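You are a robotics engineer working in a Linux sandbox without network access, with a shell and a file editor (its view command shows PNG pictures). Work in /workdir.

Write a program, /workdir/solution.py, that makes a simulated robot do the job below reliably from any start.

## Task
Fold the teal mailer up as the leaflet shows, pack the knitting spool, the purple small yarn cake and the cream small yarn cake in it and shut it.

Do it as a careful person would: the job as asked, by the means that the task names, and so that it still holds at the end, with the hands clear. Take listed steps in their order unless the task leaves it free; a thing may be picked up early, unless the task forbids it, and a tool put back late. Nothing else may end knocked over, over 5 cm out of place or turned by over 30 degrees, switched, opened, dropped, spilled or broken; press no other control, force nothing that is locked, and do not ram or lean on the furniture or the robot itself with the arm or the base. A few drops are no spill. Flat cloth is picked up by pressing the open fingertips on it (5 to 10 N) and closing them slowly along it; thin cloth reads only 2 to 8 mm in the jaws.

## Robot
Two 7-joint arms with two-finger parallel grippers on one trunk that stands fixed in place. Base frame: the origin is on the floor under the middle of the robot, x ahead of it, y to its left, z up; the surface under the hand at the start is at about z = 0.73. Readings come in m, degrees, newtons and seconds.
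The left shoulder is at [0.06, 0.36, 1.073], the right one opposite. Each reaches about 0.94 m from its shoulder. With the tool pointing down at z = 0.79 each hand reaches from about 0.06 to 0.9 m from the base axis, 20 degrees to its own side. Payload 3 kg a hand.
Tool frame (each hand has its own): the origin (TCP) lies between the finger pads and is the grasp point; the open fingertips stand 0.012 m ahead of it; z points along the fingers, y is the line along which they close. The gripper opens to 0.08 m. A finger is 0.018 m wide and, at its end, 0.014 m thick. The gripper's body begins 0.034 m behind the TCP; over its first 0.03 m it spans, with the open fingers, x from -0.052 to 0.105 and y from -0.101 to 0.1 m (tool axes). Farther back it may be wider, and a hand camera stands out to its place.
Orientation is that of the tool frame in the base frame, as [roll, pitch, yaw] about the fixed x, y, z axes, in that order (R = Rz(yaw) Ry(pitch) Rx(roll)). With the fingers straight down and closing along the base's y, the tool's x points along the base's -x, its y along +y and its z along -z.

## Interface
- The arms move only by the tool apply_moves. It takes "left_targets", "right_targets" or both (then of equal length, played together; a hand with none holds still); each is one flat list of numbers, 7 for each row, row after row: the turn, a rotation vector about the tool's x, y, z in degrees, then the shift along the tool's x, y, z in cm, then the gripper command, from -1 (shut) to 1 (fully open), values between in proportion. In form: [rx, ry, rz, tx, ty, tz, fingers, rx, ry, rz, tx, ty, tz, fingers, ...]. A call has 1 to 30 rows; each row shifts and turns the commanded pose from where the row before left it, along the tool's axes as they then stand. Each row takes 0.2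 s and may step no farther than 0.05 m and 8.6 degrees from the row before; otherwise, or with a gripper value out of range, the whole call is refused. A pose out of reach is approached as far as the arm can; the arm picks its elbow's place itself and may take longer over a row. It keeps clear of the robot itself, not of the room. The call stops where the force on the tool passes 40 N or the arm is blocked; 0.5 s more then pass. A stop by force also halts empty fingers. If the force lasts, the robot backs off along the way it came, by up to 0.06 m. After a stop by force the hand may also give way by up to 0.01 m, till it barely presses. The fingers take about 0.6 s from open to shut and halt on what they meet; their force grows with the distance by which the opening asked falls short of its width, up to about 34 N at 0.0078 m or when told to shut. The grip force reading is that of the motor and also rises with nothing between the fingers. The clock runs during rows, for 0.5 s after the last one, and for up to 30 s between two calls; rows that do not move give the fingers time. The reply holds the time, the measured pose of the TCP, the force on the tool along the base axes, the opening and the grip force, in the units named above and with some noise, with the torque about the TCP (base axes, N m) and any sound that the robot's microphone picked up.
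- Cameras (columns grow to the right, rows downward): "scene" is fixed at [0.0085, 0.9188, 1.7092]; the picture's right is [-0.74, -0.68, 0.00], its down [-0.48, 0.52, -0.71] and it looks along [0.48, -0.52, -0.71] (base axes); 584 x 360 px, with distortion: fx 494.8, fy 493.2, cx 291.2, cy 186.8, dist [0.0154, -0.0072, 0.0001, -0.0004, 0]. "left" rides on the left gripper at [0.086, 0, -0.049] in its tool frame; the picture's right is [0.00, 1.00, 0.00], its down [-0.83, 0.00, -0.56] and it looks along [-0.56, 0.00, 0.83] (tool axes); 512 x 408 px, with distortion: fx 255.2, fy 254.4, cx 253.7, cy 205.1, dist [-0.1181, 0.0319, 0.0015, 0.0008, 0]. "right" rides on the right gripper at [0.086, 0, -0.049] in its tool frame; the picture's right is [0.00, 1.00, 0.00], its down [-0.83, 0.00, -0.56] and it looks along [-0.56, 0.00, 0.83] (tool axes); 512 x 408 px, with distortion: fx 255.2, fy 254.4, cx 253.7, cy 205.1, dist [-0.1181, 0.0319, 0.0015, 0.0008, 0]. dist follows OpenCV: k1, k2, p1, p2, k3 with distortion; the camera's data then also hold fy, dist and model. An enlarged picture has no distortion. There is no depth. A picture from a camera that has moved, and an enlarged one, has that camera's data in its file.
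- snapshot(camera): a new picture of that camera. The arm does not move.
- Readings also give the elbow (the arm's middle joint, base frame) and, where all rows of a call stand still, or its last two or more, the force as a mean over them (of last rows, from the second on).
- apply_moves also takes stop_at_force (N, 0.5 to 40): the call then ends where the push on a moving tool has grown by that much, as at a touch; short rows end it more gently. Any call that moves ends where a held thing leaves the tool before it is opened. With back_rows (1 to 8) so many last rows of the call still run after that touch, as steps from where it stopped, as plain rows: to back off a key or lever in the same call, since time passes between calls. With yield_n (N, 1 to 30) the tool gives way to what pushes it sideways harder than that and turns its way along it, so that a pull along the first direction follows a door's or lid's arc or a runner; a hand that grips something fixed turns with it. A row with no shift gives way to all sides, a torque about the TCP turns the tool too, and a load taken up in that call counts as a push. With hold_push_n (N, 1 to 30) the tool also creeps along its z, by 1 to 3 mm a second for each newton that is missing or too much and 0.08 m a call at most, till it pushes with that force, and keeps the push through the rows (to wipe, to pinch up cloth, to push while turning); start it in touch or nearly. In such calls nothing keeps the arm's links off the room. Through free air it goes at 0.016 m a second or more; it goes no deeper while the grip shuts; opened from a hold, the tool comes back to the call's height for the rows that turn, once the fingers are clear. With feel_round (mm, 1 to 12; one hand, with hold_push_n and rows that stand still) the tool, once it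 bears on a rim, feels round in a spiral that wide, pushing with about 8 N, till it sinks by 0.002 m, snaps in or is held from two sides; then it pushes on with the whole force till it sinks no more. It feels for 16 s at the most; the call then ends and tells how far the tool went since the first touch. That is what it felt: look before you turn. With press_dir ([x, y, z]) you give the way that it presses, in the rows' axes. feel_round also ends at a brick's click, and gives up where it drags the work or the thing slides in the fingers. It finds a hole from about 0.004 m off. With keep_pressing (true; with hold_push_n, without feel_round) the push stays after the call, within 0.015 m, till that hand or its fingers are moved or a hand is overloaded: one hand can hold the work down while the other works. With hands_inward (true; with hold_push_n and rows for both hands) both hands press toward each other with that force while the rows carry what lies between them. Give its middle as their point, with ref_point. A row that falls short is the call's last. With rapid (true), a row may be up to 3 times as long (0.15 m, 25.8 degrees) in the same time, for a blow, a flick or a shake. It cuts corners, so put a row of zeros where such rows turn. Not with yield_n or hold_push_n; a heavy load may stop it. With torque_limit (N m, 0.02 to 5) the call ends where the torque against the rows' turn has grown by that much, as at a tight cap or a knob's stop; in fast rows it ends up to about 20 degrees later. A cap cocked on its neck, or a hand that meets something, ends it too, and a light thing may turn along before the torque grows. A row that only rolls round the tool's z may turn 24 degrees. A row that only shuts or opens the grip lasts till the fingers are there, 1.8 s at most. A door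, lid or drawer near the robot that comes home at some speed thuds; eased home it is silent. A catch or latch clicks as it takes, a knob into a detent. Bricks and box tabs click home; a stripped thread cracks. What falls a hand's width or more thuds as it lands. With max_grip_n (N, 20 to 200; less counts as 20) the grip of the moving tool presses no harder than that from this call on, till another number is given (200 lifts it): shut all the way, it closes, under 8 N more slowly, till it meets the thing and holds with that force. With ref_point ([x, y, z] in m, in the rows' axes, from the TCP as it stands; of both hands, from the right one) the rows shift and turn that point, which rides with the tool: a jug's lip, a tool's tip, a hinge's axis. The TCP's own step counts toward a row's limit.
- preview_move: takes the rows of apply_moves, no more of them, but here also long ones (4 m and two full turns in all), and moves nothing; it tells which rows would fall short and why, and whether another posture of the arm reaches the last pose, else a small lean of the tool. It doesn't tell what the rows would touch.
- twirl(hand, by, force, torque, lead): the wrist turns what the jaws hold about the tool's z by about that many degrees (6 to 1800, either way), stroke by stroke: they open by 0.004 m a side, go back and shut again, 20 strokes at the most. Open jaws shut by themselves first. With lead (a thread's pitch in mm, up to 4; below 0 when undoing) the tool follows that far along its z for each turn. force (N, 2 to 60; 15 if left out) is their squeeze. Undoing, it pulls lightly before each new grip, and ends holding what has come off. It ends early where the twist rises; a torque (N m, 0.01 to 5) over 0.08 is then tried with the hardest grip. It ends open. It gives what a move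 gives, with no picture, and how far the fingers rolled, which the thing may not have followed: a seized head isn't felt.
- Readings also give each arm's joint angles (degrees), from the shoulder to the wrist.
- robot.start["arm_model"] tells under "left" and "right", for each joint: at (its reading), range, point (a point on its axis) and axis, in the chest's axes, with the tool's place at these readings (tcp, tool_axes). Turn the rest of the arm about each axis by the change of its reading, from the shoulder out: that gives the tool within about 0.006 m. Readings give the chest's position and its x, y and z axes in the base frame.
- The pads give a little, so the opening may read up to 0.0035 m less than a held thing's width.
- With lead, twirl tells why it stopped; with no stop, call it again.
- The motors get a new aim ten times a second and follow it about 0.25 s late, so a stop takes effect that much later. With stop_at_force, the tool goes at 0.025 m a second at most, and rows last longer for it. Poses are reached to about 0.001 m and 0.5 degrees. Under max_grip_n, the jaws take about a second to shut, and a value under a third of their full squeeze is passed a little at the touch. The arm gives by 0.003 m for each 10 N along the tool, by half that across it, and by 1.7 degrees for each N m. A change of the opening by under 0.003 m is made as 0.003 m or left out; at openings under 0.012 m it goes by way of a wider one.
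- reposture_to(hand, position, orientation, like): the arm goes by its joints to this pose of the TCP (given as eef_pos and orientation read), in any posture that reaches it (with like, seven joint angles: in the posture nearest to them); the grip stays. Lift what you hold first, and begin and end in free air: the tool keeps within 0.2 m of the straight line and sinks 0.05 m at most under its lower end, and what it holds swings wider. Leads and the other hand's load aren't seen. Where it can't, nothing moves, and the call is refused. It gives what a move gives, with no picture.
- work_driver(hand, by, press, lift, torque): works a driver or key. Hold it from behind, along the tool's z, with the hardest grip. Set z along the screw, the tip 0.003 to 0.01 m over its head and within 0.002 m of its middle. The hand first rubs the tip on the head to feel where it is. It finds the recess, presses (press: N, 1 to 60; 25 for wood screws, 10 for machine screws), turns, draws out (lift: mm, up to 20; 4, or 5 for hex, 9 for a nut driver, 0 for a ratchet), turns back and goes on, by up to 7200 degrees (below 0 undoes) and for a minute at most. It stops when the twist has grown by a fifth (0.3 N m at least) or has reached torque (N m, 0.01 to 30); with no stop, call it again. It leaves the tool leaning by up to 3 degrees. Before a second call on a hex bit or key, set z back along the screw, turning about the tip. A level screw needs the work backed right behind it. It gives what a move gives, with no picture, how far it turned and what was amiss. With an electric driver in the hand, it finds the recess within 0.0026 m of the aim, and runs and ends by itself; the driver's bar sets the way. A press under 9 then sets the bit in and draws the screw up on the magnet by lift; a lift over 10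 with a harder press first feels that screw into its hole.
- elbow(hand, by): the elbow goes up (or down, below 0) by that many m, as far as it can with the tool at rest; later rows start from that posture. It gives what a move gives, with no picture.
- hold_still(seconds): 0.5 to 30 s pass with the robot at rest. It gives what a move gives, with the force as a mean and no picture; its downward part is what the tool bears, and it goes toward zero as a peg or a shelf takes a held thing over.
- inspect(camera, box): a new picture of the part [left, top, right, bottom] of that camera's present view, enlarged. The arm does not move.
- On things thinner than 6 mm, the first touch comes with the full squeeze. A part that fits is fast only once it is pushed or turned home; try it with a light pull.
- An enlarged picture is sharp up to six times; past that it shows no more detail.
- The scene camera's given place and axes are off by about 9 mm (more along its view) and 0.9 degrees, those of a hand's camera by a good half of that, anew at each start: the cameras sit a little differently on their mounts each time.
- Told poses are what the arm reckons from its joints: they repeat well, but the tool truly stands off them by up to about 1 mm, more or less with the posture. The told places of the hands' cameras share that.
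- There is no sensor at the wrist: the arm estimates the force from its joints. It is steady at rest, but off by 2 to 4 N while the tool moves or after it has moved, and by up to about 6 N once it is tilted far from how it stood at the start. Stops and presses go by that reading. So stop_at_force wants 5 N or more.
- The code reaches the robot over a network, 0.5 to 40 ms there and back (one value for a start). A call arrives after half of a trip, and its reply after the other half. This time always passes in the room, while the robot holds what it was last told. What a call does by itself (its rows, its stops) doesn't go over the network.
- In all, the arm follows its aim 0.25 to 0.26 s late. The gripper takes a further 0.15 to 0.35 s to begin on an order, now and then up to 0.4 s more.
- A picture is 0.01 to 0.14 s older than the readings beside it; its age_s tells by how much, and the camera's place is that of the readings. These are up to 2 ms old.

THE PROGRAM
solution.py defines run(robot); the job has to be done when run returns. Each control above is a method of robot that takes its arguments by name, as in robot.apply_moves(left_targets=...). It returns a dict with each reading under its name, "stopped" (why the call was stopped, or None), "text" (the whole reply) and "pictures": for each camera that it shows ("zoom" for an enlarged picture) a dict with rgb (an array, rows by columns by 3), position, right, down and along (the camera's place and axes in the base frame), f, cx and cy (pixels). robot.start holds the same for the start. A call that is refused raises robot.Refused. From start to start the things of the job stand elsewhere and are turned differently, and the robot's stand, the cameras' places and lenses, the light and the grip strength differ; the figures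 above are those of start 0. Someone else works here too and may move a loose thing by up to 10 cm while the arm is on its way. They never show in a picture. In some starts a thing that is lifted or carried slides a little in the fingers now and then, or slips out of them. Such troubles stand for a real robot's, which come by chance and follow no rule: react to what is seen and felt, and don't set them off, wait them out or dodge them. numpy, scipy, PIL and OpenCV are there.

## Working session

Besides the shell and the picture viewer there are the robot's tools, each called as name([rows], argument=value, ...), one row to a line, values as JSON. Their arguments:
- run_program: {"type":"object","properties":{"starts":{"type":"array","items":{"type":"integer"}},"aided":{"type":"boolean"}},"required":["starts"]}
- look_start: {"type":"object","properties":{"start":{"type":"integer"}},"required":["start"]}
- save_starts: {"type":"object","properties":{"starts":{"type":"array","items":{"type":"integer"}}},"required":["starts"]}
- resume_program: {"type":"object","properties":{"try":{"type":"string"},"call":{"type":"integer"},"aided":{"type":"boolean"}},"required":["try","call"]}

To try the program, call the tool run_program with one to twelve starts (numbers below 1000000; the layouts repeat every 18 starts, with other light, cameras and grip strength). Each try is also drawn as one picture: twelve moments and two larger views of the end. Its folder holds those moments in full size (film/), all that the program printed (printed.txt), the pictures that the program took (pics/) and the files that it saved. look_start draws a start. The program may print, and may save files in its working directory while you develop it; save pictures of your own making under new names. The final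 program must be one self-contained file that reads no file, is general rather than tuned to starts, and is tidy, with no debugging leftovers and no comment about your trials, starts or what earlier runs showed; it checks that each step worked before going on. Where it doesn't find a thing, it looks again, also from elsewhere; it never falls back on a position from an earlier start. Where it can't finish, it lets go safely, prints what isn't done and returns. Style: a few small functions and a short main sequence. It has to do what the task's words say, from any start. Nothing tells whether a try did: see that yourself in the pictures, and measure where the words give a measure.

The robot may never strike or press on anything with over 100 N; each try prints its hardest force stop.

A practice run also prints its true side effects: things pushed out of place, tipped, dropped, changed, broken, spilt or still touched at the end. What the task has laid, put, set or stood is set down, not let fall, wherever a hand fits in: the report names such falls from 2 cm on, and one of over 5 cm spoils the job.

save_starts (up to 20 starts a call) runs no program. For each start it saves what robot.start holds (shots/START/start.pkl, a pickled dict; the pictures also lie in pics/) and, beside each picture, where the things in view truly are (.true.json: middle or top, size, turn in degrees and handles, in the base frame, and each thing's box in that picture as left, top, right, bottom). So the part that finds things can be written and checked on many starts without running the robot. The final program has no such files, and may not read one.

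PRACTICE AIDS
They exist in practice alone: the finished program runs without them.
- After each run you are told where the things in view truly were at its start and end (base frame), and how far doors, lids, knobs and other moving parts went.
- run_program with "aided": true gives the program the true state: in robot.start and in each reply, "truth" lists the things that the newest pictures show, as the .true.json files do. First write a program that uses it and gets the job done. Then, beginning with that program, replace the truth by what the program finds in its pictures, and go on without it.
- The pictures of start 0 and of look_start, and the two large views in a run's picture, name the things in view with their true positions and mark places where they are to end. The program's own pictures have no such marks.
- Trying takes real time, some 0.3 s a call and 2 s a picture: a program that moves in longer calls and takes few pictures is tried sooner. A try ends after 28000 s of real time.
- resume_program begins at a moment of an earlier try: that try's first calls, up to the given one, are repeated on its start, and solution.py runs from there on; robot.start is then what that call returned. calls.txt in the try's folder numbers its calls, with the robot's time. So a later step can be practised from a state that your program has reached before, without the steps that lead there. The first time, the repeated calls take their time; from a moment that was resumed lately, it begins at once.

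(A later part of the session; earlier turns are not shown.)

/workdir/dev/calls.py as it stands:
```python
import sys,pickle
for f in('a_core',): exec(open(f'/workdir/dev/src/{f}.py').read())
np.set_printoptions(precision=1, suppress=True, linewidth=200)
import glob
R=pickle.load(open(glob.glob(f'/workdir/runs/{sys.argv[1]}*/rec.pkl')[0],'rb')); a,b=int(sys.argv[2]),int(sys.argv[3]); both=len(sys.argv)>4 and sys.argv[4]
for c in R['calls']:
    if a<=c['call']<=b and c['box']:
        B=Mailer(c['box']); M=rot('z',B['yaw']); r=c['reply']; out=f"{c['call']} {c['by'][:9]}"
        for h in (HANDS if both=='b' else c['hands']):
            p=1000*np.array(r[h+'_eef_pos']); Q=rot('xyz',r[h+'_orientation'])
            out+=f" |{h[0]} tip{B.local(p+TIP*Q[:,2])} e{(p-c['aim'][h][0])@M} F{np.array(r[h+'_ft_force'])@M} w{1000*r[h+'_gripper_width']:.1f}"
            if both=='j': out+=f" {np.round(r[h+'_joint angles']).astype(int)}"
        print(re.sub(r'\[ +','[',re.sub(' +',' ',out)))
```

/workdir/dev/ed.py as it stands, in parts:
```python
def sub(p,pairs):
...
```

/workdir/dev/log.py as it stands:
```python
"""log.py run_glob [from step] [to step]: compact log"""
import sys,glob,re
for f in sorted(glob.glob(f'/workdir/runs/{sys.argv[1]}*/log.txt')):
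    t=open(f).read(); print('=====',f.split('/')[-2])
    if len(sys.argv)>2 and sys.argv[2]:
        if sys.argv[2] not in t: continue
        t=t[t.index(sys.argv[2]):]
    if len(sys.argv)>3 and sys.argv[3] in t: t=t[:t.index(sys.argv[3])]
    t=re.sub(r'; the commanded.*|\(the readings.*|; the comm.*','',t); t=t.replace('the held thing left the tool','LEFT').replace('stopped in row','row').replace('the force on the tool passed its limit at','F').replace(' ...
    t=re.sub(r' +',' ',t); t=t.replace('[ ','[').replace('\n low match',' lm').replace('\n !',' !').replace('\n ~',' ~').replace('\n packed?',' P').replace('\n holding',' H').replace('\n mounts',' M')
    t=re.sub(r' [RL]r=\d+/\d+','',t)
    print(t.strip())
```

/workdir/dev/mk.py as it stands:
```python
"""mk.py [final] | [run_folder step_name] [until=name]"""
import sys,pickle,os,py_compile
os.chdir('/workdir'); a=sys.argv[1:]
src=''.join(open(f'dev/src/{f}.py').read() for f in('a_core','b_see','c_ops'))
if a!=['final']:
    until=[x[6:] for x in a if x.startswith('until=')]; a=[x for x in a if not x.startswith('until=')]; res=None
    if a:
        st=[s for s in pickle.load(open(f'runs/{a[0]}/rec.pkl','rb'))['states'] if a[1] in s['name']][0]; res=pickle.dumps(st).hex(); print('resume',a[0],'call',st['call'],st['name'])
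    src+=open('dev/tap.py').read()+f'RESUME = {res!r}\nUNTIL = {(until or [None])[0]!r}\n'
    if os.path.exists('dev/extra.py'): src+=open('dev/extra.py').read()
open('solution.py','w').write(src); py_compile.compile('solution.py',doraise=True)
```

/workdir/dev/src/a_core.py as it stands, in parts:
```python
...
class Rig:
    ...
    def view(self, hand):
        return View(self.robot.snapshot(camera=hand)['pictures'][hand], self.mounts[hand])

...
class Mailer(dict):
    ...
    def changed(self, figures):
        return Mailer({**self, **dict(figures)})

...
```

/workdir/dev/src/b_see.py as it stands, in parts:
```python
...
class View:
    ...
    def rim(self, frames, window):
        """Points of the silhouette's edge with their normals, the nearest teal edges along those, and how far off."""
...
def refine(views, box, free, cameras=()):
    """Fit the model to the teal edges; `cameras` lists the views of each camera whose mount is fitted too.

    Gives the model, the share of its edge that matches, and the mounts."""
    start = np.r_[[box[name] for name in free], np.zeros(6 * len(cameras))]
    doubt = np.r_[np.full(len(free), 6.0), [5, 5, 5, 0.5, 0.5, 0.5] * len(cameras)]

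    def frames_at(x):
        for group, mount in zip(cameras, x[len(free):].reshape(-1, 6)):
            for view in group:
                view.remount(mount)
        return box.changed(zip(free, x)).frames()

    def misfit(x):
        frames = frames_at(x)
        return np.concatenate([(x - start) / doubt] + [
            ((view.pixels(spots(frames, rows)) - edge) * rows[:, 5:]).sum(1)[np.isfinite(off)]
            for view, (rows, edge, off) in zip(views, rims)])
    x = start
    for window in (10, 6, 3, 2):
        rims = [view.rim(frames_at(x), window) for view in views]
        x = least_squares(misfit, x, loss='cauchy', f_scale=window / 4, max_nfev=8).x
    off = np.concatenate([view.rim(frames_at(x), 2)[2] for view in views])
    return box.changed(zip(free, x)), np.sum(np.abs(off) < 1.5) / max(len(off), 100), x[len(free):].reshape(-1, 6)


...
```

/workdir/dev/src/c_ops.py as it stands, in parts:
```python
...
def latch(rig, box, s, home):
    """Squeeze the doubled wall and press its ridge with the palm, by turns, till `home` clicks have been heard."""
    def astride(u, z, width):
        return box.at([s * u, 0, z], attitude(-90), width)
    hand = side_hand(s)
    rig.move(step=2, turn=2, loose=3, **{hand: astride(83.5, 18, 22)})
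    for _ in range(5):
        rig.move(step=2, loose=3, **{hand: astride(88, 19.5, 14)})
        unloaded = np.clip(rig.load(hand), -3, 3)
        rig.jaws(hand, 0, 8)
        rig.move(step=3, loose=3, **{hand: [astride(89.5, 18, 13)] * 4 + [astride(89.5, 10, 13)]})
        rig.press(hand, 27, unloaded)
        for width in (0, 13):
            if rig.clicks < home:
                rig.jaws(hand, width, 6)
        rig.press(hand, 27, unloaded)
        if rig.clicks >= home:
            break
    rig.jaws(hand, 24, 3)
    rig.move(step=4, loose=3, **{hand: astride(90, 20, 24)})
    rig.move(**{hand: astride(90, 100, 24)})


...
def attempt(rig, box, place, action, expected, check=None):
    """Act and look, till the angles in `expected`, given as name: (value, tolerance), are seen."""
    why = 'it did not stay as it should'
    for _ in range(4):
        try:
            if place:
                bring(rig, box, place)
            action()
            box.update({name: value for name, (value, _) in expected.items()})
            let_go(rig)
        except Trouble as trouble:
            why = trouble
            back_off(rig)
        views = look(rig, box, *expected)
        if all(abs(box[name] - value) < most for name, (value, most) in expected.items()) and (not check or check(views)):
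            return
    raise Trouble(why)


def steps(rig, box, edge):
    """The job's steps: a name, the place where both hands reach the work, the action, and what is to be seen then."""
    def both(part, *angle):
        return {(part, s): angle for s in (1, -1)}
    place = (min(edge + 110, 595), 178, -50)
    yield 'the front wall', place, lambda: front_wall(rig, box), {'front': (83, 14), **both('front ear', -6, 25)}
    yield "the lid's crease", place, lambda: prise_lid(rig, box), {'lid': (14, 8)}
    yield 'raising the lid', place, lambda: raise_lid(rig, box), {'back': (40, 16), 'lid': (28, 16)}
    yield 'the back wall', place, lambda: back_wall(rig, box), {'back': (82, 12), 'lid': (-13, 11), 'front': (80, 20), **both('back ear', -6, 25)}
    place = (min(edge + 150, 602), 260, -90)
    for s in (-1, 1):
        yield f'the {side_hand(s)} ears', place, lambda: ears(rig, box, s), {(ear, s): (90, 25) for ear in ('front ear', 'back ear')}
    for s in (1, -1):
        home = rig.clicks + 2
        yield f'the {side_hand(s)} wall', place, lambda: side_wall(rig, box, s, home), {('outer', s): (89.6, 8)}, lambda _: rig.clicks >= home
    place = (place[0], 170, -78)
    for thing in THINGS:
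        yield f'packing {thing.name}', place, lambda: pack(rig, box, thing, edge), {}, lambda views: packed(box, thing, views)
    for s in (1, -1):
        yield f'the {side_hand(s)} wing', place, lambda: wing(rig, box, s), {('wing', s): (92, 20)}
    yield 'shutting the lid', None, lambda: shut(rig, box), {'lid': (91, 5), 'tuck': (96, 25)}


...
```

View /workdir/start0/pics/000_scene.png

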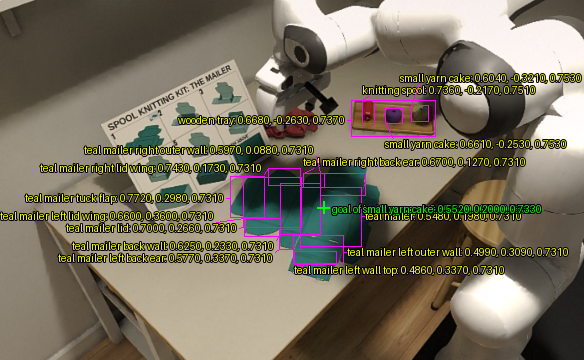

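```bash
cd /workdir && cat dev/ed.py && python - <<'E'
import sys; sys.path.insert(0,'dev')
from ed import sub
sub('dev/src/b_see.py',[("    off = np.concatenate([view.rim(frames_at(x), 2)[2] for view in views])\n    return box.changed(zip(free, x)), ",
"    x[3:len(free)] = np.clip(x[3:len(free)], -30, 125)\n    off = np.concatenate([view.rim(frames_at(x), 2)[2] for view in views])\n    return box.changed(zip(free, x)), ")])
sub('dev/src/c_ops.py',[("    for _ in range(4):\n        try:\n            if place:","    for _ in range(5):\n        try:\n            if place:")])
sub('dev/mk.py',[("res=pickle.dumps(st).hex();","st['name']=st['name'].replace(\"the lid's wings\",'the right wing'); res=pickle.dumps(st).hex();")])
E
python dev/mk.py 058_start19 "wings"; python dev/log.py 058_start19 "packing the cream"; python dev/mk.py 058_start28 "wings"; python dev/mk.py 058_start20 "left wall";  python dev/mk.py 058_start19 "wings"
```

```text
def sub(p,pairs):
    p=f'/workdir/dev/src/{p}.py' if '/' not in p else p
    s=open(p).read()
    for a,b in pairs:
        if isinstance(a,tuple):
            i=s.index(a[0]); j=s.index(a[1],i); s=s[:i]+b+s[j:]
        else:
            assert s.count(a)==1,(a,s.count(a)); s=s.replace(a,b)
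    open(p,'w').write(s)
resume 058_start19 call 365 the right wing
===== 058_start19
packing the cream yarn cake
 seek [709 -216] err [-3. -11.] None z 0.753 tilt 0 ! 330 row 7 (right hand): the force on the tool changed by as much as was asked
 back off: row 7 (right hand): the force on the tool changed by as much as was asked; the 
 look c337 t524 q0.83 at 583,170,-77.8 err [-0.4 1.1] 0.1 lid=-8/-8 (-47, 24, 22, 'c', 0) (56, -1, 20, 90, 0) P None None
 seek [712 -204] err [1. 2.] None z 0.753 tilt 0 H 41.2 4.4
 look c365 t564 q0.83 at 583,170,-77.8 err [-0.7 0.9] 0.1 lid=-8/-8 (58, 0, 20, 91, 0) (-5, -18, 22, 'c', 0) (-47, 24, 22, 'c', 0) P [-4. -20.4] [-8.2 -16.4]
the lid's wings
 look c380 t594 q0.83 at 580,178,-77.4 err [-1.1 0.5] 0.5 lid=-9/-10 Rw=83/84 Lw=91/91 (58, -3, 20, 89, 0) (-3, -21, 22, 'c', 0) (-47, 20, 22, 'c', 0)
shutting the lid
 look c404 t640 q0.83 at 624,189,-76.0 err [0.4 -2.7] 0.1 lid=57/55 tuck=-3/-2 Li=90/98 (-48, 26, 22, 'c', 0) (16, 9, 22, 'c', 0) (63, 4, 20, 92, 0) ! 409 row 7 (left hand): F 72 N 
 back off: row 7 (left hand): F 72 N 
 look c416 t659 q0.84 at 706,210,-75.9 err [0.3 -0.5] 0.2 lid=54/52 tuck=0/2 Li=90/98 (-46, -28, 22, 'c', 0) (15, -28, 22, 'c', 0) (64, -10, 20, 89, 0) lm 0.46 lm 0.20
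 look c445 t712 q0.85 at 827,235,-76.7 err [1.1 1.7] 0.5 lid=57/55 tuck=1/2 Li=90/98 (15, -28, 22, 'c', 0) (-50, -29, 22, 'c', 0) (66, -9, 20, 90, 0) ~ 446 right hand: row 4 (row 4: the arm is stretched; short by 0.035 m and 5.0 degrees)
 back off: right hand: row 4 (row 4: the arm is stretc ~ 447 right hand: row 1 (row 1: the arm is stretched; short by 0.019 m and 2.0 degrees)
NOT DONE: shutting the lid (right hand: row 1 (row 1: the arm is stretched; short by 0.019 m and 2.0 degrees))
 back off: right hand: row 1 (row 1: the arm is stretc
resume 058_start28 call 497 the right wing
resume 058_start20 call 241 the left wall
resume 058_start19 call 365 the right wing
```

resume_program(try="058_start19", call=365, aided=true)

```text
start 19: the program ran to its end; ended at 748 s after 95 calls; force stops 0; side effects: none; picture: runs/059_start19/film.png
truly, at the start (base frame, m): teal mailer middle [0.572, 0.075, 0.731], turned -30.0 degrees; knitting spool middle [0.545, -0.19, 0.751], turned -100.0 degrees; teal mailer inside top [0.574, 0.078, 0.733], turned -30.0 degrees; small yarn cake middle [0.624, -0.215, 0.753], turned 80.0 degrees; small yarn cake middle [0.711, -0.205, 0.753], turned 120.0 degrees; teal mailer left lid wing middle [0.567, 0.271, 0.731], turned to 0.0 degrees (shut 90.0, open 0.0); teal mailer lid middle [0.655, 0.219, 0.731], turned to -0.0 degrees (shut 90.0, open 0.0); teal mailer left back ear middle [0.513, 0.203, 0.731], turned to 0.0 degrees (shut 90.0, open 0.0); teal mailer back wall middle [0.614, 0.148, 0.731], turned to -0.0 degrees (shut 90.0, open 0.0); teal mailer tuck flap middle [0.694, 0.287, 0.731], turned to -0.0 degrees (shut 90.0, open 0.0); teal mailer left outer wall middle [0.467, 0.135, 0.731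], turned to -0.0 degrees (shut 90.0, open 0.0); teal mailer right lid wing middle [0.744, 0.169, 0.731], turned to 0.0 degrees (shut 90.0, open 0.0); teal mailer left wall top middle [0.44, 0.15, 0.731], turned to -0.0 degrees (shut 90.0, open 0.0); wooden tray middle [0.626, -0.203, 0.737], turned -100.0 degrees; teal mailer left inner wall middle [0.414, 0.165, 0.731], turned to -0.0 degrees (shut 90.0, open 0.0); teal mailer right back ear middle [0.712, 0.089, 0.731], turned to 0.0 degrees (shut 90.0, open 0.0)
truly, at the end (base frame, m): teal mailer right wall top middle [0.605, 0.086, 0.787], turned to 87.5 degrees (shut 90.0, open 0.0); teal mailer left wall top middle [0.562, 0.262, 0.787], turned to 82.3 degrees (shut 90.0, open 0.0); teal mailer right lid wing middle [0.603, 0.094, 0.765], turned to 88.8 degrees (shut 90.0, open 0.0); teal mailer right outer wall middle [0.606, 0.083, 0.759], turned to 89.5 degrees (shut 90.0, open 0.0); teal mailer left lid wing middle [0.564, 0.254, 0.765], turned to 88.8 degrees (shut 90.0, open 0.0); teal mailer right inner wall middle [0.604, 0.09, 0.76], turned to 91.8 degrees (shut 90.0, open 0.0); teal mailer left outer wall middle [0.561, 0.265, 0.759], turned to 89.5 degrees (shut 90.0, open 0.0); teal mailer left inner wall middle [0.563, 0.258, 0.76], turned to 96.9 degrees (shut 90.0, open 0.0); teal mailer lid middle [0.584, 0.174, 0.785], turned to 90.2 degrees (shut 90.0, open 0.0); teal mailer tuck flap middle [0.535, 0.162, 0.76], turned to 98.8 degrees (shut 90.0, open 0.0); teal mailer front wall middle [0.528, 0.16, 0.759], turned to 89.5 degrees (shut 90.0, open 0.0); teal mailer back wall middle [0.638, 0.187, 0.759], turned to 91.2 degrees (shut 90.0, open 0.0); wooden tray middle [0.626, -0.203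, 0.737], turned -100.0 degrees; kit box leaflet middle [1.001, 0.364, 0.863], turned -90.0 degrees; red jumper middle [0.966, -0.007, 0.754], its own corners (two of the hem, then the upper outer ends) [[0.979, 0.089, 0.735], [1.054, -0.093, 0.733], [0.991, -0.05, 0.738], [0.911, -0.013, 0.733]], the middle of its top edge [1.032, 0.017, 0.731], 20% lying open
truly, parts that move: teal mailer left lid wing turns from 90 (shut) to 0 (open) degrees: 0 at the start, -0.3 to 152.3 on the way, 88.8 at the end; teal mailer lid turns from 90 (shut) to 0 (open) degrees: -0 at the start, -38.5 to 91.5 on the way, 90.2 at the end; teal mailer left back ear turns from 90 (shut) to 0 (open) degrees: 0 at the start, -19.1 to 147 on the way, 89.5 at the end; teal mailer back wall turns from 90 (shut) to 0 (open) degrees: -0 at the start, -0.1 to 144.5 on the way, 91.2 at the end; teal mailer tuck flap turns from 90 (shut) to 0 (open) degrees: -0 at the start, -11.6 to 172 on the way, 98.8 at the end; teal mailer left outer wall turns from 90 (shut) to 0 (open) degrees: -0 at the start, -0 to 90.5 on the way, 89.5 at the end; teal mailer right lid wing turns from 90 (shut) to 0 (open) degrees: 0 at the start, 0 to 151.6 on the way, 88.8 at the end; teal mailer left wall top turns from 90 (shut) to 0 (open) degrees: -0 at the start, -0 to 99.1 on the way, 82.3 at the end
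DONE
```

```bash
cd /workdir && python dev/log.py 059_start19; python dev/calls.py 059_start19 365 460 | cut -c1-170 | head -90
```

```text
===== 059_start19
the right wing
 look c389 t609 q0.72 at 583,171,-77.4 err [-0.3 0.8] -0.1 Rw=87/88 (58, 0, 20, 91, 0) (-5, -18, 22, 'c', 0) (-46, 25, 22, 'c', 0)
the left wing
 look c413 t652 q0.79 at 582,171,-77.1 err [-0.3 0.5] 0.3 Lw=86/88 (59, -1, 20, 91, 0) (-4, -19, 22, 'c', 0) (-46, 24, 22, 'c', 0)
shutting the lid
 look c446 t720 q0.90 at 580,172,-77.0 err [0.6 -0. ] -0.4 lid=116/nan tuck=64/nan Li=90/97 (-48, 25, 22, 'c', 0) (61, 0, 20, 92, 0) (-6, -17, 22, 'c', 0)
 look c460 t747 q0.79 at 583,174,-76.3 err [-0.4 -1.1] -0.2 lid=90/nan tuck=96/nan Li=90/97 (-50, 25, 22, 'c', 0) (62, 1, 20, 92, 0) (-6, -17, 22, 'c', 0)
DONE
366 wing |r tip[202.4 -47.3 278.8] e[0.8 -0.1 0.3] F[-0.6 0.5 1. ] w80.0
367 pinch |l tip[-89.5 -80.3 135.4] e[0.5 -0.4 0.4] F[0.3 1.2 0.9] w27.9
368 pinch |l tip[-89.5 -35.8 46. ] e[0.5 0.1 -0. ] F[-0.2 -0.2 0.4] w27.9
369 pinch |l tip[-89.8 -36.1 45.9] e[0.2 -0.1 -0.1] F[-0.8 -0.5 2.2] w9.0
370 pinch |l tip[-89.6 -36.1 45.9] e[0.4 -0.1 3.9] F[-0.3 1.1 11.2] w9.0
371 crease |r tip[192.2 68.2 127.9] e[0.3 -0.1 0.5] F[-0.4 0.1 -1. ] w40.0
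372 crease |r tip[102.5 68. 128.3] e[0.5 -0.3 0.9] F[0.8 1.4 -1. ] w40.0
373 crease |r tip[102.4 67.8 128.3] e[0.5 -0.6 0.9] F[1. 1.6 -1.1] w2.8
374 crease |r tip[96.8 52.9 130.8] e[1.8 -0.5 1. ] F[1.6 3. -1.2] w2.8
375 crease |r tip[143.1 44.6 131.7] e[0.5 -0.7 0.6] F[-2.2 1. -0.9] w39.7
376 crease |r tip[139.3 79.9 119.5] e[-0. -0.5 0.5] F[-0.2 0.1 0.9] w39.7
377 crease |r tip[69.5 55.9 123.3] e[0.8 0.2 0.4] F[3.7 -0.2 0. ] w40.0
378 crease |r tip[56.7 59.1 122.9] e[1.9 -0.6 0.6] F[3.2 -1.2 0.4] w18.3
380 wing |r tip[154.7 41.5 125.7] e[-0.1 0.1 0.5] F[0.4 0.8 -0.7] w55.2
381 let_go |l tip[-89.9 -35.8 45.3] e[0.1 0.2 -0.2] F[-1. -0.1 -0.4] w9.0
382 let_go |l tip[-89.9 -35.8 45.3] e[0.1 0.2 -0.2] F[-1.1 0. -0.7] w40.0
383 let_go |l tip[-89.9 -35.8 55.5] e[0.1 0.2 -0. ] F[0. 0.1 -0.8] w40.0
384 let_go |l tip[-89. -37. 145.2] e[1. -1. -0.3] F[-0.9 1.5 -0.6] w40.0
385 look |l tip[-139.3 40.3 247.1] e[0.5 -0. 0.1] F[0.7 0.3 -1.2] w80.0 |r tip[131.1 -17.4 246.7] e[1.5 0.4 -0.3] F[-0.2 0.4 -1. ] w80.0
390 wing |l tip[-216.4 45.1 279.1] e[1. 0.3 0.6] F[-0.4 0.1 0.7] w80.0
391 pinch |r tip[90.1 -79.8 134.7] e[0.2 0.2 -0.3] F[-0.3 1.4 -0.8] w28.2
392 pinch |r tip[89.5 -35.6 46.1] e[-0.4 0.4 0.1] F[-0.7 0.1 -0.1] w28.2
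393 pinch |r tip[89.3 -36.2 45.7] e[-0.7 -0.2 -0.3] F[-0.8 0.6 -0.6] w9.0
394 pinch |r tip[89. -36. 45.7] e[-0.9 -0.1 3.7] F[0.8 -1.6 7.6] w9.0
395 crease |l tip[-191.5 66.1 127.9] e[0.4 0.5 0.2] F[-1.9 -3.6 0.7] w40.0
396 crease |l tip[-101.5 66.2 128.1] e[0.4 0.6 0.4] F[-2.5 -2.7 -0.6] w40.0
397 crease |l tip[-101.7 65.4 128.3] e[0.2 -0.2 0.5] F[-1.1 -3.4 -0.1] w2.8
398 crease |l tip[-96.2 51.1 130.3] e[-1.1 0.5 0.7] F[-3.6 0.9 1.1] w2.8
399 crease |l tip[-142.2 42.1 130.4] e[0.4 -0.4 -0.2] F[-0.1 -0.4 0. ] w39.7
400 crease |l tip[-139.4 78.5 119.8] e[-0.1 0.4 -0.1] F[-3.3 -3.9 -0.6] w39.7
401 crease |l tip[-69.5 53.4 123.4] e[-0.9 0.1 0.5] F[-4.6 -1.8 -1.2] w40.0
402 crease |l tip[-55.9 57.2 122.2] e[-1. 0. -0.2] F[-5.7 -0.2 -0.5] w18.3
404 wing |l tip[-156. 39.1 125.4] e[-1.2 0.3 0.8] F[-1.3 -1.6 -1.8] w55.2
405 let_go |r tip[89.8 -36. 45.3] e[-0.1 -0. -0.2] F[-0.9 0.7 -1.4] w9.0
406 let_go |r tip[89.8 -36. 45.3] e[-0.1 -0. -0.2] F[-0.6 0.5 -1.4] w40.0
407 let_go |r tip[89.8 -36. 55.1] e[-0.1 -0. -0.4] F[-0.5 0.2 -2.9] w40.0
408 let_go |r tip[89.6 -36.1 145.3] e[-0.3 -0.1 -0.2] F[-0.4 -0.8 -1.3] w40.0
409 look |l tip[-140.3 41.9 247. ] e[-0.5 0.6 0. ] F[-0.5 0.7 0.5] w80.0 |r tip[128.8 -18.3 247. ] e[-0.4 0.4 0. ] F[0.5 -0.8 -0.9] w80.0
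414 shut |l tip[-217.4 46.2 279.1] e[0. 0.2 0.6] F[-0.9 0.4 -0.1] w80.0
415 pinch |r tip[90.5 -79.7 134.6] e[0.5 0.3 -0.4] F[0.3 0.2 0.4] w27.9
416 pinch |r tip[89.8 -35.5 45.5] e[-0.1 0.5 -0.5] F[-0.8 0.5 -0.3] w27.9
417 pinch |r tip[89.8 -35.6 45.3] e[-0.2 0.5 -0.7] F[-0.9 0.3 -0.2] w9.0
418 pinch |r tip[89.6 -35.4 45.3] e[-0.3 0.6 3.3] F[-0. -0.6 4.9] w9.0
419 crease |l tip[0.1 81.2 274.9] e[0.1 0.6 0.2] F[-0.7 -0.3 1.2] w40.0
420 crease |l tip[0.3 70.6 185.9] e[0.3 -0.3 0.6] F[-1.1 -0.4 2.4] w40.0
421 crease |l tip[0.3 70.6 185.8] e[0.3 -0.3 0.5] F[-1.4 -0.3 3.4] w2.8
422 crease |l tip[0.3 54.3 181.1] e[0.3 -0.8 2.2] F[-0.1 0.3 5.8] w2.8
423 crease |l tip[0.6 52.3 228.7] e[0.6 0.1 0.5] F[-0. -0.2 -1. ] w39.7
424 crease |l tip[0.2 89. 222.3] e[0.2 0.1 0.7] F[0.5 -0.1 0.5] w45.0
425 crease |l tip[0.4 53.5 149.9] e[0.4 -0.3 1.9] F[-2.2 -1.5 2.9] w45.0
426 crease |l tip[0.3 58.2 130.4] e[0.3 0.2 2.1] F[0.7 -0.3 4.1] w16.1
427 shut |l tip[0.2 58.1 130.3] e[0.2 0.1 2. ] F[0.3 0.2 3.3] w7.4
428 let_go |r tip[89.5 -35. 45.1] e[-0.5 0.9 -0.4] F[-0.1 0.5 -0.8] w9.0
429 let_go |r tip[89.5 -35.1 45.1] e[-0.5 0.8 -0.4] F[-0.1 0.7 -1. ] w40.0
430 let_go |r tip[89.1 -35.7 55.2] e[-0.8 0.3 -0.3] F[0.6 0.4 -2.8] w40.0
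431 let_go |r tip[89.7 -36.3 70.1] e[-0.3 -0.2 -0.3] F[-0.7 0.2 -1.6] w40.0
432 shut |r tip[200.2 -49.5 278.5] e[-0.2 0.2 -0. ] F[-0.7 -0.7 -0.7] w80.0
433 shut |l tip[0.3 -2.5 98.1] e[0.3 -0.5 0.5] F[-0.5 2.8 2.5] w7.7
434 shut |l tip[-0.1 -18.1 95.2] e[-0.1 0.3 1.4] F[-1.7 -0.8 2.8] w51.8
435 shut |l tip[0.3 -25.4 74.5] e[0.2 0.2 1.9] F[-0.6 1.8 4.8] w55.2
436 shut |l tip[0.3 -31.7 60. ] e[0.3 0.2 2.4] F[-1.9 0.2 4.7] w62.0
437 shut |l tip[0.4 -31.7 55.8] e[0.4 0.2 2.2] F[-0.6 0.2 5.9] w62.0
439 shut |l tip[-0.6 -35.6 63.7] e[-0.6 -0.1 0. ] F[1. -0.4 0.1] w70.4
440 shut |l tip[-0. -26.9 94.7] e[-0. -0.4 0.1] F[0.8 -0.8 -1.2] w80.0
441 shut |l tip[-0.1 -27.6 165.1] e[-0.1 -1.1 0.5] F[0.3 0.7 0.6] w80.0
442 look |l tip[-139.8 41.5 247.8] e[-0.1 -0.6 0.8] F[-0.2 -1.9 0. ] w80.0 |r tip[129. -19.1 246.9] e[0.1 0.3 -0.1] F[-0.1 0.2 -0.7] w80.0
447 shut |l tip[1. -78.5 112.7] e[1. -0.6 0.3] F[-1.3 0.7 1.3] w80.0 |r tip[201.1 -49.8 279.1] e[0.7 0.2 0.6] F[-1. -0.3 -1.3] w80.0
448 shut |l tip[-0.2 -19. 94.3] e[-0.2 -0.7 0.5] F[0.2 -0.5 1.9] w52.1
449 shut |l tip[0.1 -25.8 73.2] e[0.1 -0.1 0.6] F[1.1 0.4 1.4] w55.2
450 shut |l tip[0.6 -32.2 58.7] e[0.6 -0.2 1.1] F[0.2 -1.4 3.1] w62.9
451 shut |l tip[0.4 -32.4 55. ] e[0.4 -0.4 1.4] F[-0.2 -1.6 6.8] w62.9
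453 shut |l tip[0.5 -36. 63.9] e[0.5 -0.5 0.2] F[-0.1 -0.2 -1.6] w70.4
454 shut |l tip[-0.2 -26.9 94.3] e[-0.1 -0.3 -0.3] F[-0.7 -1.5 -0.6] w80.0
455 shut |l tip[-0.2 -27.4 164.7] e[-0.1 -0.8 0.1] F[-1.5 -1.9 -0.1] w80.0
456 look |l tip[-140.8 42. 247.1] e[-1.1 -0.3 0.1] F[-0.7 -1.8 0.7] w80.0 |r tip[129. -19.2 247.4] e[0.2 0.4 0.4] F[0.6 -0.6 1.1] w80.0
```

View /workdir/runs/059_start19/film.png

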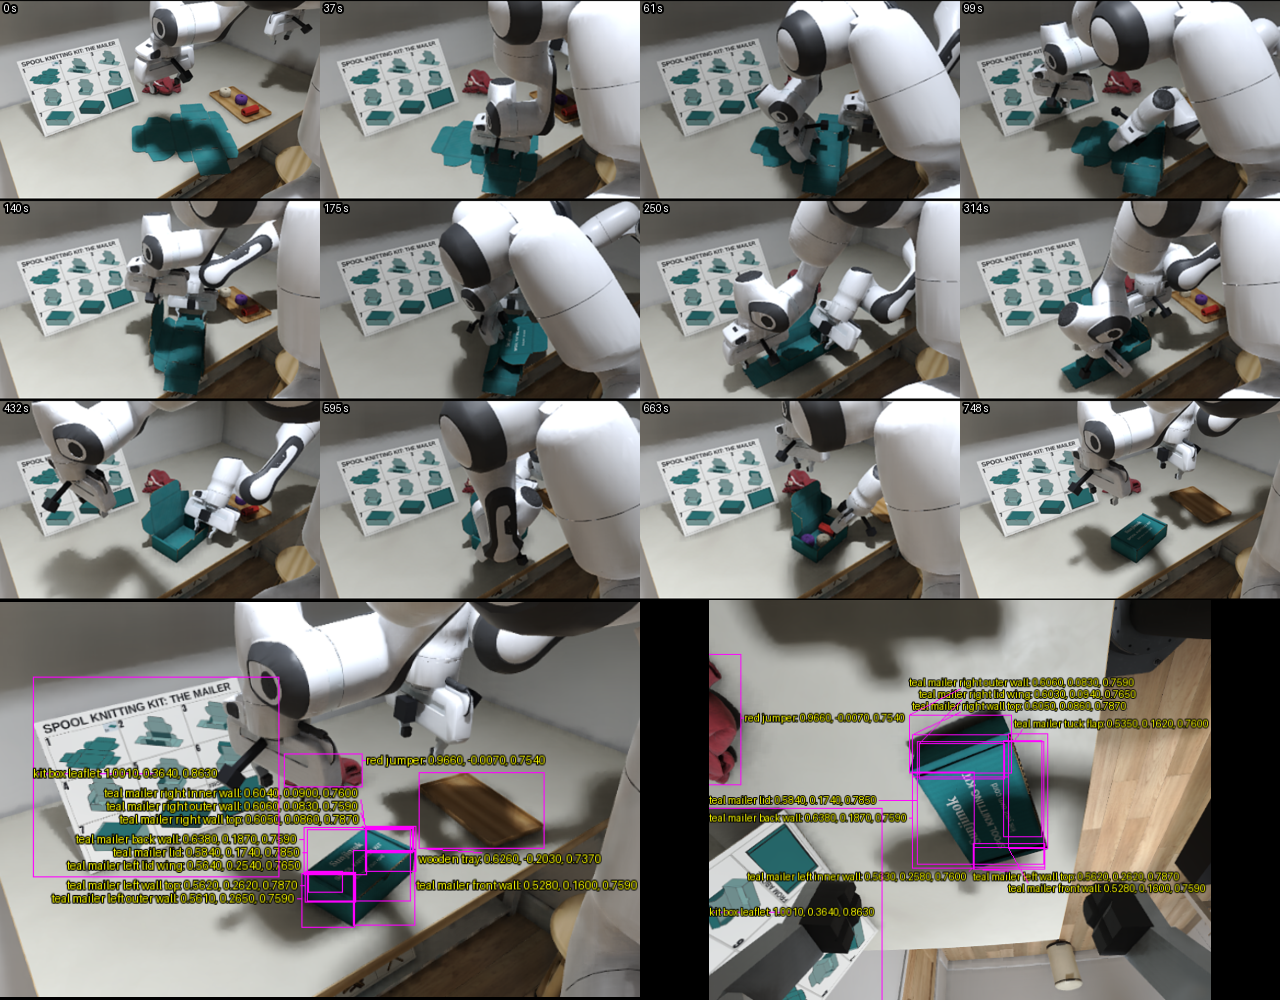

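```bash
cd /workdir && python - <<'E'
import sys; sys.path.insert(0,'dev')
from ed import sub
sub('dev/src/c_ops.py',[("{'lid': (91, 5), 'tuck': (96, 25)}","{'lid': (91, 40), 'tuck': (96, 130)}, lambda _: box['lid'] > 85")])
E
python dev/mk.py 058_start20 "left wall"; python dev/log.py 058_start20 "the right wall" | cut -c1-260
```

```text
resume 058_start20 call 241 the left wall
===== 058_start20
the right wall ~ 229 heard: click, click
 look c241 t368 q0.88 at 604,259,-90.6 err [0.8 -0. ] -0.0 Ro=89/90 Ri=90/90
the left wall ! 264 row 2 (left hand): F 42 N 
 back off: row 2 (left hand): F 42 N 
 look c275 t420 q0.85 at 605,259,-91.0 err [0.9 0.5] -0.4 Lo=93/90 Li=64/100 ~ 281 heard: click, click ! 301 row 2 (left hand): F 41 N 
 back off: row 2 (left hand): F 41 N  ~ 307 right hand: row 2 (row 2: the arm would meet the other arm; short by 0.017 m and 0.0 degrees)
 look c312 t477 q0.86 at 607,259,-91.4 err [1.3 0.4] -0.3 Lbe=81/90 Lo=90/90 Li=64/88 ! 374 row 2 (left hand): F 43 N 
 back off: row 2 (left hand): F 43 N  ~ 380 right hand: row 2 (row 2: the arm would meet the other arm; short by 0.008 m and 0.0 degrees)
 look c385 t586 q0.81 at 610,259,-92.0 err [0.7 0.8] -0.9 Lo=90/90 Li=64/88
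 look c469 t714 q0.83 at 611,259,-92.8 err [1.4 0.9] -0.5 Lo=92/90 Li=90/88
packing the knitting spool
 look c485 t732 q0.77 at 602,169,-78.0 err [0.8 0.2] -0.1 front=91/nan
 seek [802.8 -105.9] err [-1.2 1.1] -3 z 0.751 tilt 0 H 33.3 32.9
 look c507 t768 q0.77 at 602,168,-77.8 err [0.2 -0.8] 0.1 lid=-6/-7 (56, -1, 20, 90, 0) P [56.7 -1.8] [50.3 2.5]
packing the purple yarn cake
 seek [718 -108] err [-3. -2.] None z 0.753 tilt 0 H 40.6 0.1
 back off: the purple yarn cake is not between the fingers
 look c523 t791 q0.83 at 602,167,-77.9 err [0.4 -0.8] 0.0 lid=-7/-7 (56, -1, 20, 90, 0) P None None
 seek [806 -87] err [1. 0.] None z 0.753 tilt 0 H 41.2 4.6
 look c545 t824 q0.74 at 602,168,-77.8 err [1.2 -0.9] 0.1 lid=-7/-7 (-46, 20, 22, 'c', 0) (57, -1, 20, 90, 0) P [-46.7 19.6] [-51.4 21.7]
packing the cream yarn cake
 seek [636 -138] err [-3. 2.] None z 0.753 tilt 0 H 40.9 4.4 ! 556 row 13 (right hand): the force on the tool changed by as much as was asked
 look c565 t852 q0.77 at 603,168,-77.8 err [1.1 -0.7] 0.1 lid=-7/-7 (58, -1, 20, 91, 0) (-6, -16, 22, 'c', 0) (-46, 21, 22, 'c', 0) P [-5.5 -18. ] [-12.6 -17.5]
the lid's wings
 look c580 t883 q0.77 at 556,219,-110.4 err [1.1 -0.8] 0.0 lid=-6/-7 Rw=45/47 Lw=39/100 (0, -17, 22, 'c', 0) (58, -8, 20, 91, 0) (-49, 15, 22, 'c', 0)
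 look c591 t904 q0.79 at 550,291,-139.4 err [-0.5 1.1] -0.7 lid=-6/-7 Rw=47/47 Lw=88/103 (0, -24, 22, 'c', 0) (-48, 10, 22, 'c', 0) (63, -2, 20, 93, 0) ~ 592 right hand: row 8 (row 8: joint 6 at its end (1 is at the shoulder); short by 0.013 m and 5.0 degrees)
 back off: right hand: row 8 (row 8: joint 6 at its en
 look c599 t914 q0.73 at 549,291,-139.4 err [-0.2 0.4] -0.8 lid=-7/-7 Rw=49/47 Lw=104/103 (0, -24, 22, 'c', 0) (-48, 10, 22, 'c', 0) (63, -2, 20, 93, 0) ~ 600 right hand: row 8 (row 8: joint 6 at its end (1 is at the shoulder); short by 0.011 m and 5.0 degrees
 back off: right hand: row 8 (row 8: joint 6 at its en
 look c607 t923 q0.81 at 550,291,-139.4 err [-0.2 0.8] -0.8 lid=-7/-7 Rw=50/47 Lw=82/103 (0, -24, 22, 'c', 0) (-48, 10, 22, 'c', 0) (63, -2, 20, 93, 0)
NOT DONE: the lid's wings (right hand: row 8 (row 8: joint 6 at its end (1 is at the shoulder); short by 0.011 m and 5.0 degrees))
 back off: right hand: row 8 (row 8: joint 6 at its en
```

resume_program(try="058_start20", call=241, aided=true)

```text
start 20: the program ran to its end; ended at 718 s after 214 calls; force stops 0; side effects: none; picture: runs/060_start20/film.png
truly, at the start (base frame, m): teal mailer middle [0.661, 0.243, 0.731], turned -68.0 degrees; knitting spool middle [0.804, -0.107, 0.751], turned 97.0 degrees; teal mailer inside top [0.664, 0.244, 0.733], turned -68.0 degrees; small yarn cake middle [0.721, -0.106, 0.753], turned -83.0 degrees; small yarn cake middle [0.639, -0.14, 0.753], turned -43.0 degrees; teal mailer left front ear middle [0.54, 0.317, 0.731], turned to -0.0 degrees (shut 90.0, open 0.0); teal mailer left outer wall middle [0.614, 0.355, 0.731], turned to -0.0 degrees (shut 90.0, open 0.0); teal mailer front wall middle [0.583, 0.211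, 0.731], turned to 0.0 degrees (shut 90.0, open 0.0); teal mailer left wall top middle [0.603, 0.383, 0.731], turned to 0.0 degrees (shut 90.0, open 0.0); teal mailer left inner wall middle [0.591, 0.411, 0.731], turned to 0.0 degrees (shut 90.0, open 0.0); teal mailer left back ear middle [0.693, 0.38, 0.731], turned to 0.0 degrees (shut 90.0, open 0.0); teal mailer back wall middle [0.739, 0.275, 0.731], turned to -0.0 degrees (shut 90.0, open 0.0); wooden tray middle [0.722, -0.118, 0.737], turned 97.0 degrees; teal mailer right front ear middle [0.628, 0.105, 0.731], turned to -0.0 degrees (shut 90.0, open 0.0); teal mailer right outer wall middle [0.707, 0.131, 0.731], turned to -0.0 degrees (shut 90.0, open 0.0); teal mailer left lid wing middle [0.777, 0.401, 0.731], turned to 0.0 degrees (shut 90.0, open 0.0)
truly, at the end (base frame, m): teal mailer right wall top middle [0.62, 0.081, 0.787], turned to 85.0 degrees (shut 90.0, open 0.0); teal mailer left wall top middle [0.583, 0.258, 0.786], turned to 93.4 degrees (shut 90.0, open 0.0); teal mailer right lid wing middle [0.618, 0.089, 0.765], turned to 88.8 degrees (shut 90.0, open 0.0); teal mailer right outer wall middle [0.62, 0.078, 0.759], turned to 89.5 degrees (shut 90.0, open 0.0); teal mailer right inner wall middle [0.619, 0.085, 0.76], turned to 94.2 degrees (shut 90.0, open 0.0); teal mailer left lid wing middle [0.584, 0.25, 0.765], turned to 88.8 degrees (shut 90.0, open 0.0); teal mailer left outer wall middle [0.582, 0.261, 0.759], turned to 89.5 degrees (shut 90.0, open 0.0); teal mailer left inner wall middle [0.583, 0.254, 0.759], turned to 85.9 degrees (shut 90.0, open 0.0); teal mailer lid middle [0.601, 0.169, 0.785], turned to 90.2 degrees (shut 90.0, open 0.0); teal mailer tuck flap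 middle [0.552, 0.159, 0.76], turned to 97.0 degrees (shut 90.0, open 0.0); teal mailer front wall middle [0.546, 0.158, 0.759], turned to 89.4 degrees (shut 90.0, open 0.0); teal mailer back wall middle [0.656, 0.181, 0.759], turned to 91.3 degrees (shut 90.0, open 0.0); wooden tray middle [0.722, -0.118, 0.737], turned 97.0 degrees
truly, parts that move: teal mailer left front ear turns from 90 (shut) to 0 (open) degrees: -0 at the start, -19.2 to 151.5 on the way, 89.5 at the end; teal mailer left outer wall turns from 90 (shut) to 0 (open) degrees: -0 at the start, -0 to 90.2 on the way, 89.5 at the end; teal mailer front wall turns from 90 (shut) to 0 (open) degrees: 0 at the start, 0 to 143.2 on the way, 89.4 at the end; teal mailer left wall top turns from 90 (shut) to 0 (open) degrees: 0 at the start, 0 to 98.7 on the way, 93.4 at the end; teal mailer left inner wall turns from 90 (shut) to 0 (open) degrees: 0 at the start, 0 to 107.8 on the way, 85.9 at the end; teal mailer left back ear turns from 90 (shut) to 0 (open) degrees: 0 at the start, -18.4 to 147 on the way, 89.5 at the end; teal mailer back wall turns from 90 (shut) to 0 (open) degrees: -0 at the start, -0.1 to 144.3 on the way, 91.3 at the end; teal mailer right front ear turns from 90 (shut) to 0 (open) degrees: -0 at the start, -19.2 to 150.8 on the way, 89.5 at the end
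DONE
```

```bash
cd /workdir; python dev/log.py 060_start20 | cut -c1-260;  python dev/calls.py 060_start20 241 280 | cut -c1-150
```

```text
===== 060_start20
the left wall ~ 260 heard: click, click
 look c277 t422 q0.85 at 605,258,-91.1 err [1.4 1.3] -0.5 Lo=91/90
packing the knitting spool
 look c294 t443 q0.80 at 601,170,-77.8 err [1.1 -0.2] 0.1 front=92/nan
 seek [803.3 -105.6] err [-0.7 1.4] -3 z 0.751 tilt 0 H 33.9 32.9
 look c316 t478 q0.77 at 601,168,-77.7 err [0.8 -1. ] 0.2 (57, -2, 20, 88, 0) P [56.1 -2.7] [49.9 1. ]
packing the purple yarn cake
 seek [719 -108] err [-2. -2.] None z 0.753 tilt 0 H 39.7 0.0
 back off: the purple yarn cake is not between the fingers
 look c332 t499 q0.82 at 601,168,-77.6 err [0.9 -1.3] 0.3 (57, -2, 20, 88, 0) P None None
 seek [806 -87] err [1. 0.] None z 0.753 tilt 0 H 41.2 3.6
 look c354 t533 q0.78 at 601,168,-77.7 err [0.5 -0.7] 0.3 (-47, 20, 22, 'c', 0) (57, -2, 20, 88, 0) P [-47.5 20.8] [-51.4 21.7]
packing the cream yarn cake
 seek [638 -139] err [-1. 1.] None z 0.753 tilt 0 H 41.2 4.6
 look c374 t562 q0.79 at 601,168,-77.6 err [0.9 -0.8] 0.3 (-47, 20, 22, 'c', 0) (-5, -17, 22, 'c', 0) (60, -2, 20, 91, 0) P [-5.5 -18. ] [-18.1 -19.3]
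the right wing
 look c398 t608 q0.72 at 601,167,-77.1 err [0.3 -1.2] 0.3 Rw=90/88 (-47, 21, 22, 'c', 0) (-5, -17, 22, 'c', 0) (60, -2, 20, 90, 0)
the left wing
 look c422 t650 q0.78 at 601,167,-77.5 err [1. -1.6] -0.3 Lw=89/88 (-5, -17, 22, 'c', 0) (60, -2, 20, 90, 0) (-46, 21, 22, 'c', 0)
shutting the lid
 look c455 t718 q0.84 at 600,168,-78.3 err [0.7 -1.3] -0.4 lid=91/90 tuck=96/nan (-48, 20, 22, 'c', 0) (-4, -19, 22, 'c', 0) (64, 2, 20, 89, 0)
DONE
242 pinch |r tip[66.8 -90.2 130.3] e[0.8 -0.3 0.3] F[-1.1 -0.9 -0.3] w49.9
243 pinch |r tip[56.3 -55.7 35.6] e[0.3 0.8 0.6] F[-1.2 -0.7 -1.7] w49.9
244 pinch |r tip[56.5 -55.8 35.4] e[0.5 0.7 0.4] F[-1.4 -0.7 -0.9] w2.9
245 pinch |r tip[56.2 -55.5 35.3] e[0.2 1. 4.3] F[0.5 -2.4 6.5] w2.9
246 raise_sid |l tip[-257. 0.2 91.3] e[0.4 0.2 0. ] F[-0.9 0.1 0.2] w39.7 |r tip[58.2 -56.3 37.9] e[0. 0.2 0.4] F[-2.3 -1.3 -1.5] w2.9
247 raise_sid |l tip[-251.7 -0.3 6. ] e[-0.3 -0.3 -0.3] F[-0.8 -0. 0.9] w39.7
248 raise_sid |l tip[-239.9 0. 5.4] e[-2.5 0. 1.1] F[-8.8 1.4 -0.7] w38.9
249 raise_sid |l tip[-238.1 -0.5 2.4] e[-2.8 -0.5 0.4] F[-7. 1.9 -2.1] w39.1 |r tip[58.5 -54.4 35.3] e[2.7 2.1 4.3] F[6.3 -3.4 4.7] w2.9
250 raise_sid |l tip[-112.6 -0.3 100.3] e[-0.6 -0.3 -0. ] F[-3.7 0.7 0. ] w39.7
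251 roll_over |l tip[-90.9 0. 89.6] e[0.1 0.1 0.3] F[-2.8 0.9 1.7] w40.0
252 roll_over |l tip[-81.3 0.2 67.1] e[0.3 0.1 0.9] F[-0.9 0.3 2.3] w40.0
253 roll_over |l tip[-82.1 0.1 53.6] e[-0. 0.1 0.4] F[-1.6 1. 3.7] w40.0
254 roll_over |l tip[-81.5 -0.1 45.6] e[-1. -0.1 0.5] F[-1.8 0.2 5.3] w35.4
255 roll_over |l tip[-80.1 0.3 34.2] e[-1.4 0.2 0.3] F[-0.7 -0.3 4.2] w33.3
256 roll_over |l tip[-80.2 0.4 22.6] e[-0.8 0.4 2.1] F[-3.2 -0.9 5.7] w30.4
257 latch |l tip[-83.7 0.4 20. ] e[-0.2 0.3 2. ] F[-2.5 -0.6 4.8] w23.2
258 latch |l tip[-86.5 0. 20.3] e[1.3 0. 0.8] F[3.1 -0.5 2.8] w19.4
259 latch |l tip[-90.1 0.5 21.1] e[-2.1 0.5 1.6] F[-3.6 0.4 2.7] w9.3
260 latch |l tip[-89.7 0.4 12.4] e[-0.2 0.3 2.4] F[0.2 -4.5 8.2] w13.3
261 press |l tip[-89.7 0.5 12.4] e[-0.2 0.4 3. ] F[0.2 -2.3 6. ] w13.3
262 press |l tip[-89.4 0.8 11.6] e[0.1 0.7 6.2] F[1.5 -5. 14.2] w13.3
263 press |l tip[-89.4 0.8 11.6] e[0.1 0.7 10.2] F[1.5 -8. 23.6] w13.3
264 press |l tip[-89.5 0.9 11.6] e[-0. 0.8 11.9] F[1.4 -10.2 28.9] w13.3
265 press |l tip[-89.5 0.9 11.6] e[-0. 0.8 12.5] F[1.4 -10.1 28.8] w13.3
266 latch |l tip[-89.8 1.3 11.7] e[-0.3 1.2 12.6] F[-0.4 -0.1 -0.4] w24.1
267 latch |l tip[-89.9 0.3 19.7] e[0.1 0.3 -0.3] F[-1.3 0.1 -1.8] w24.1
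268 latch |l tip[-90.6 -0.6 99.5] e[-0.6 -0.6 -0.5] F[-0.6 0.1 -1.1] w24.1
269 let_go |r tip[56.6 -56.1 34.7] e[0.6 0.4 0.2] F[-2.1 -0.5 -1.1] w2.9
270 let_go |r tip[56.6 -56.1 34.8] e[0.6 0.4 0.3] F[-2.1 -0.5 -0.9] w40.0
271 let_go |r tip[56.7 -56.3 44.6] e[0.7 0.2 0.1] F[-0.2 0.9 -1.5] w40.0
272 let_go |r tip[56.4 -56.3 135.5] e[0.4 0.2 1. ] F[-1.5 -0.8 -2. ] w40.0
273 look |l tip[-138.2 9.1 246.7] e[-0.6 -0.2 -0.3] F[0.3 0.6 -1. ] w79.5 |r tip[138.5 12.4 247.3] e[0.5 0.2 0.3] F[-0.6 -0.2 -1.1] w80.0
278 bring |l tip[-213.4 -6.8 278.6] e[0.1 -0. 0.1] F[-0.7 1.7 -1. ] w79.5
279 pinch |r tip[89.7 -80.1 135.2] e[-0.3 -0.1 0.2] F[-1.1 0.2 -0.7] w27.8
280 pinch |r tip[90.5 -35.8 45.4] e[0.5 0.2 -0.6] F[-0.3 -0.2 0.2] w27.8
```

```bash
cd /workdir && python dev/mk.py && rm -rf dev/src_061 && cp -r dev/src dev/src_061
```

```text
(no output)
```

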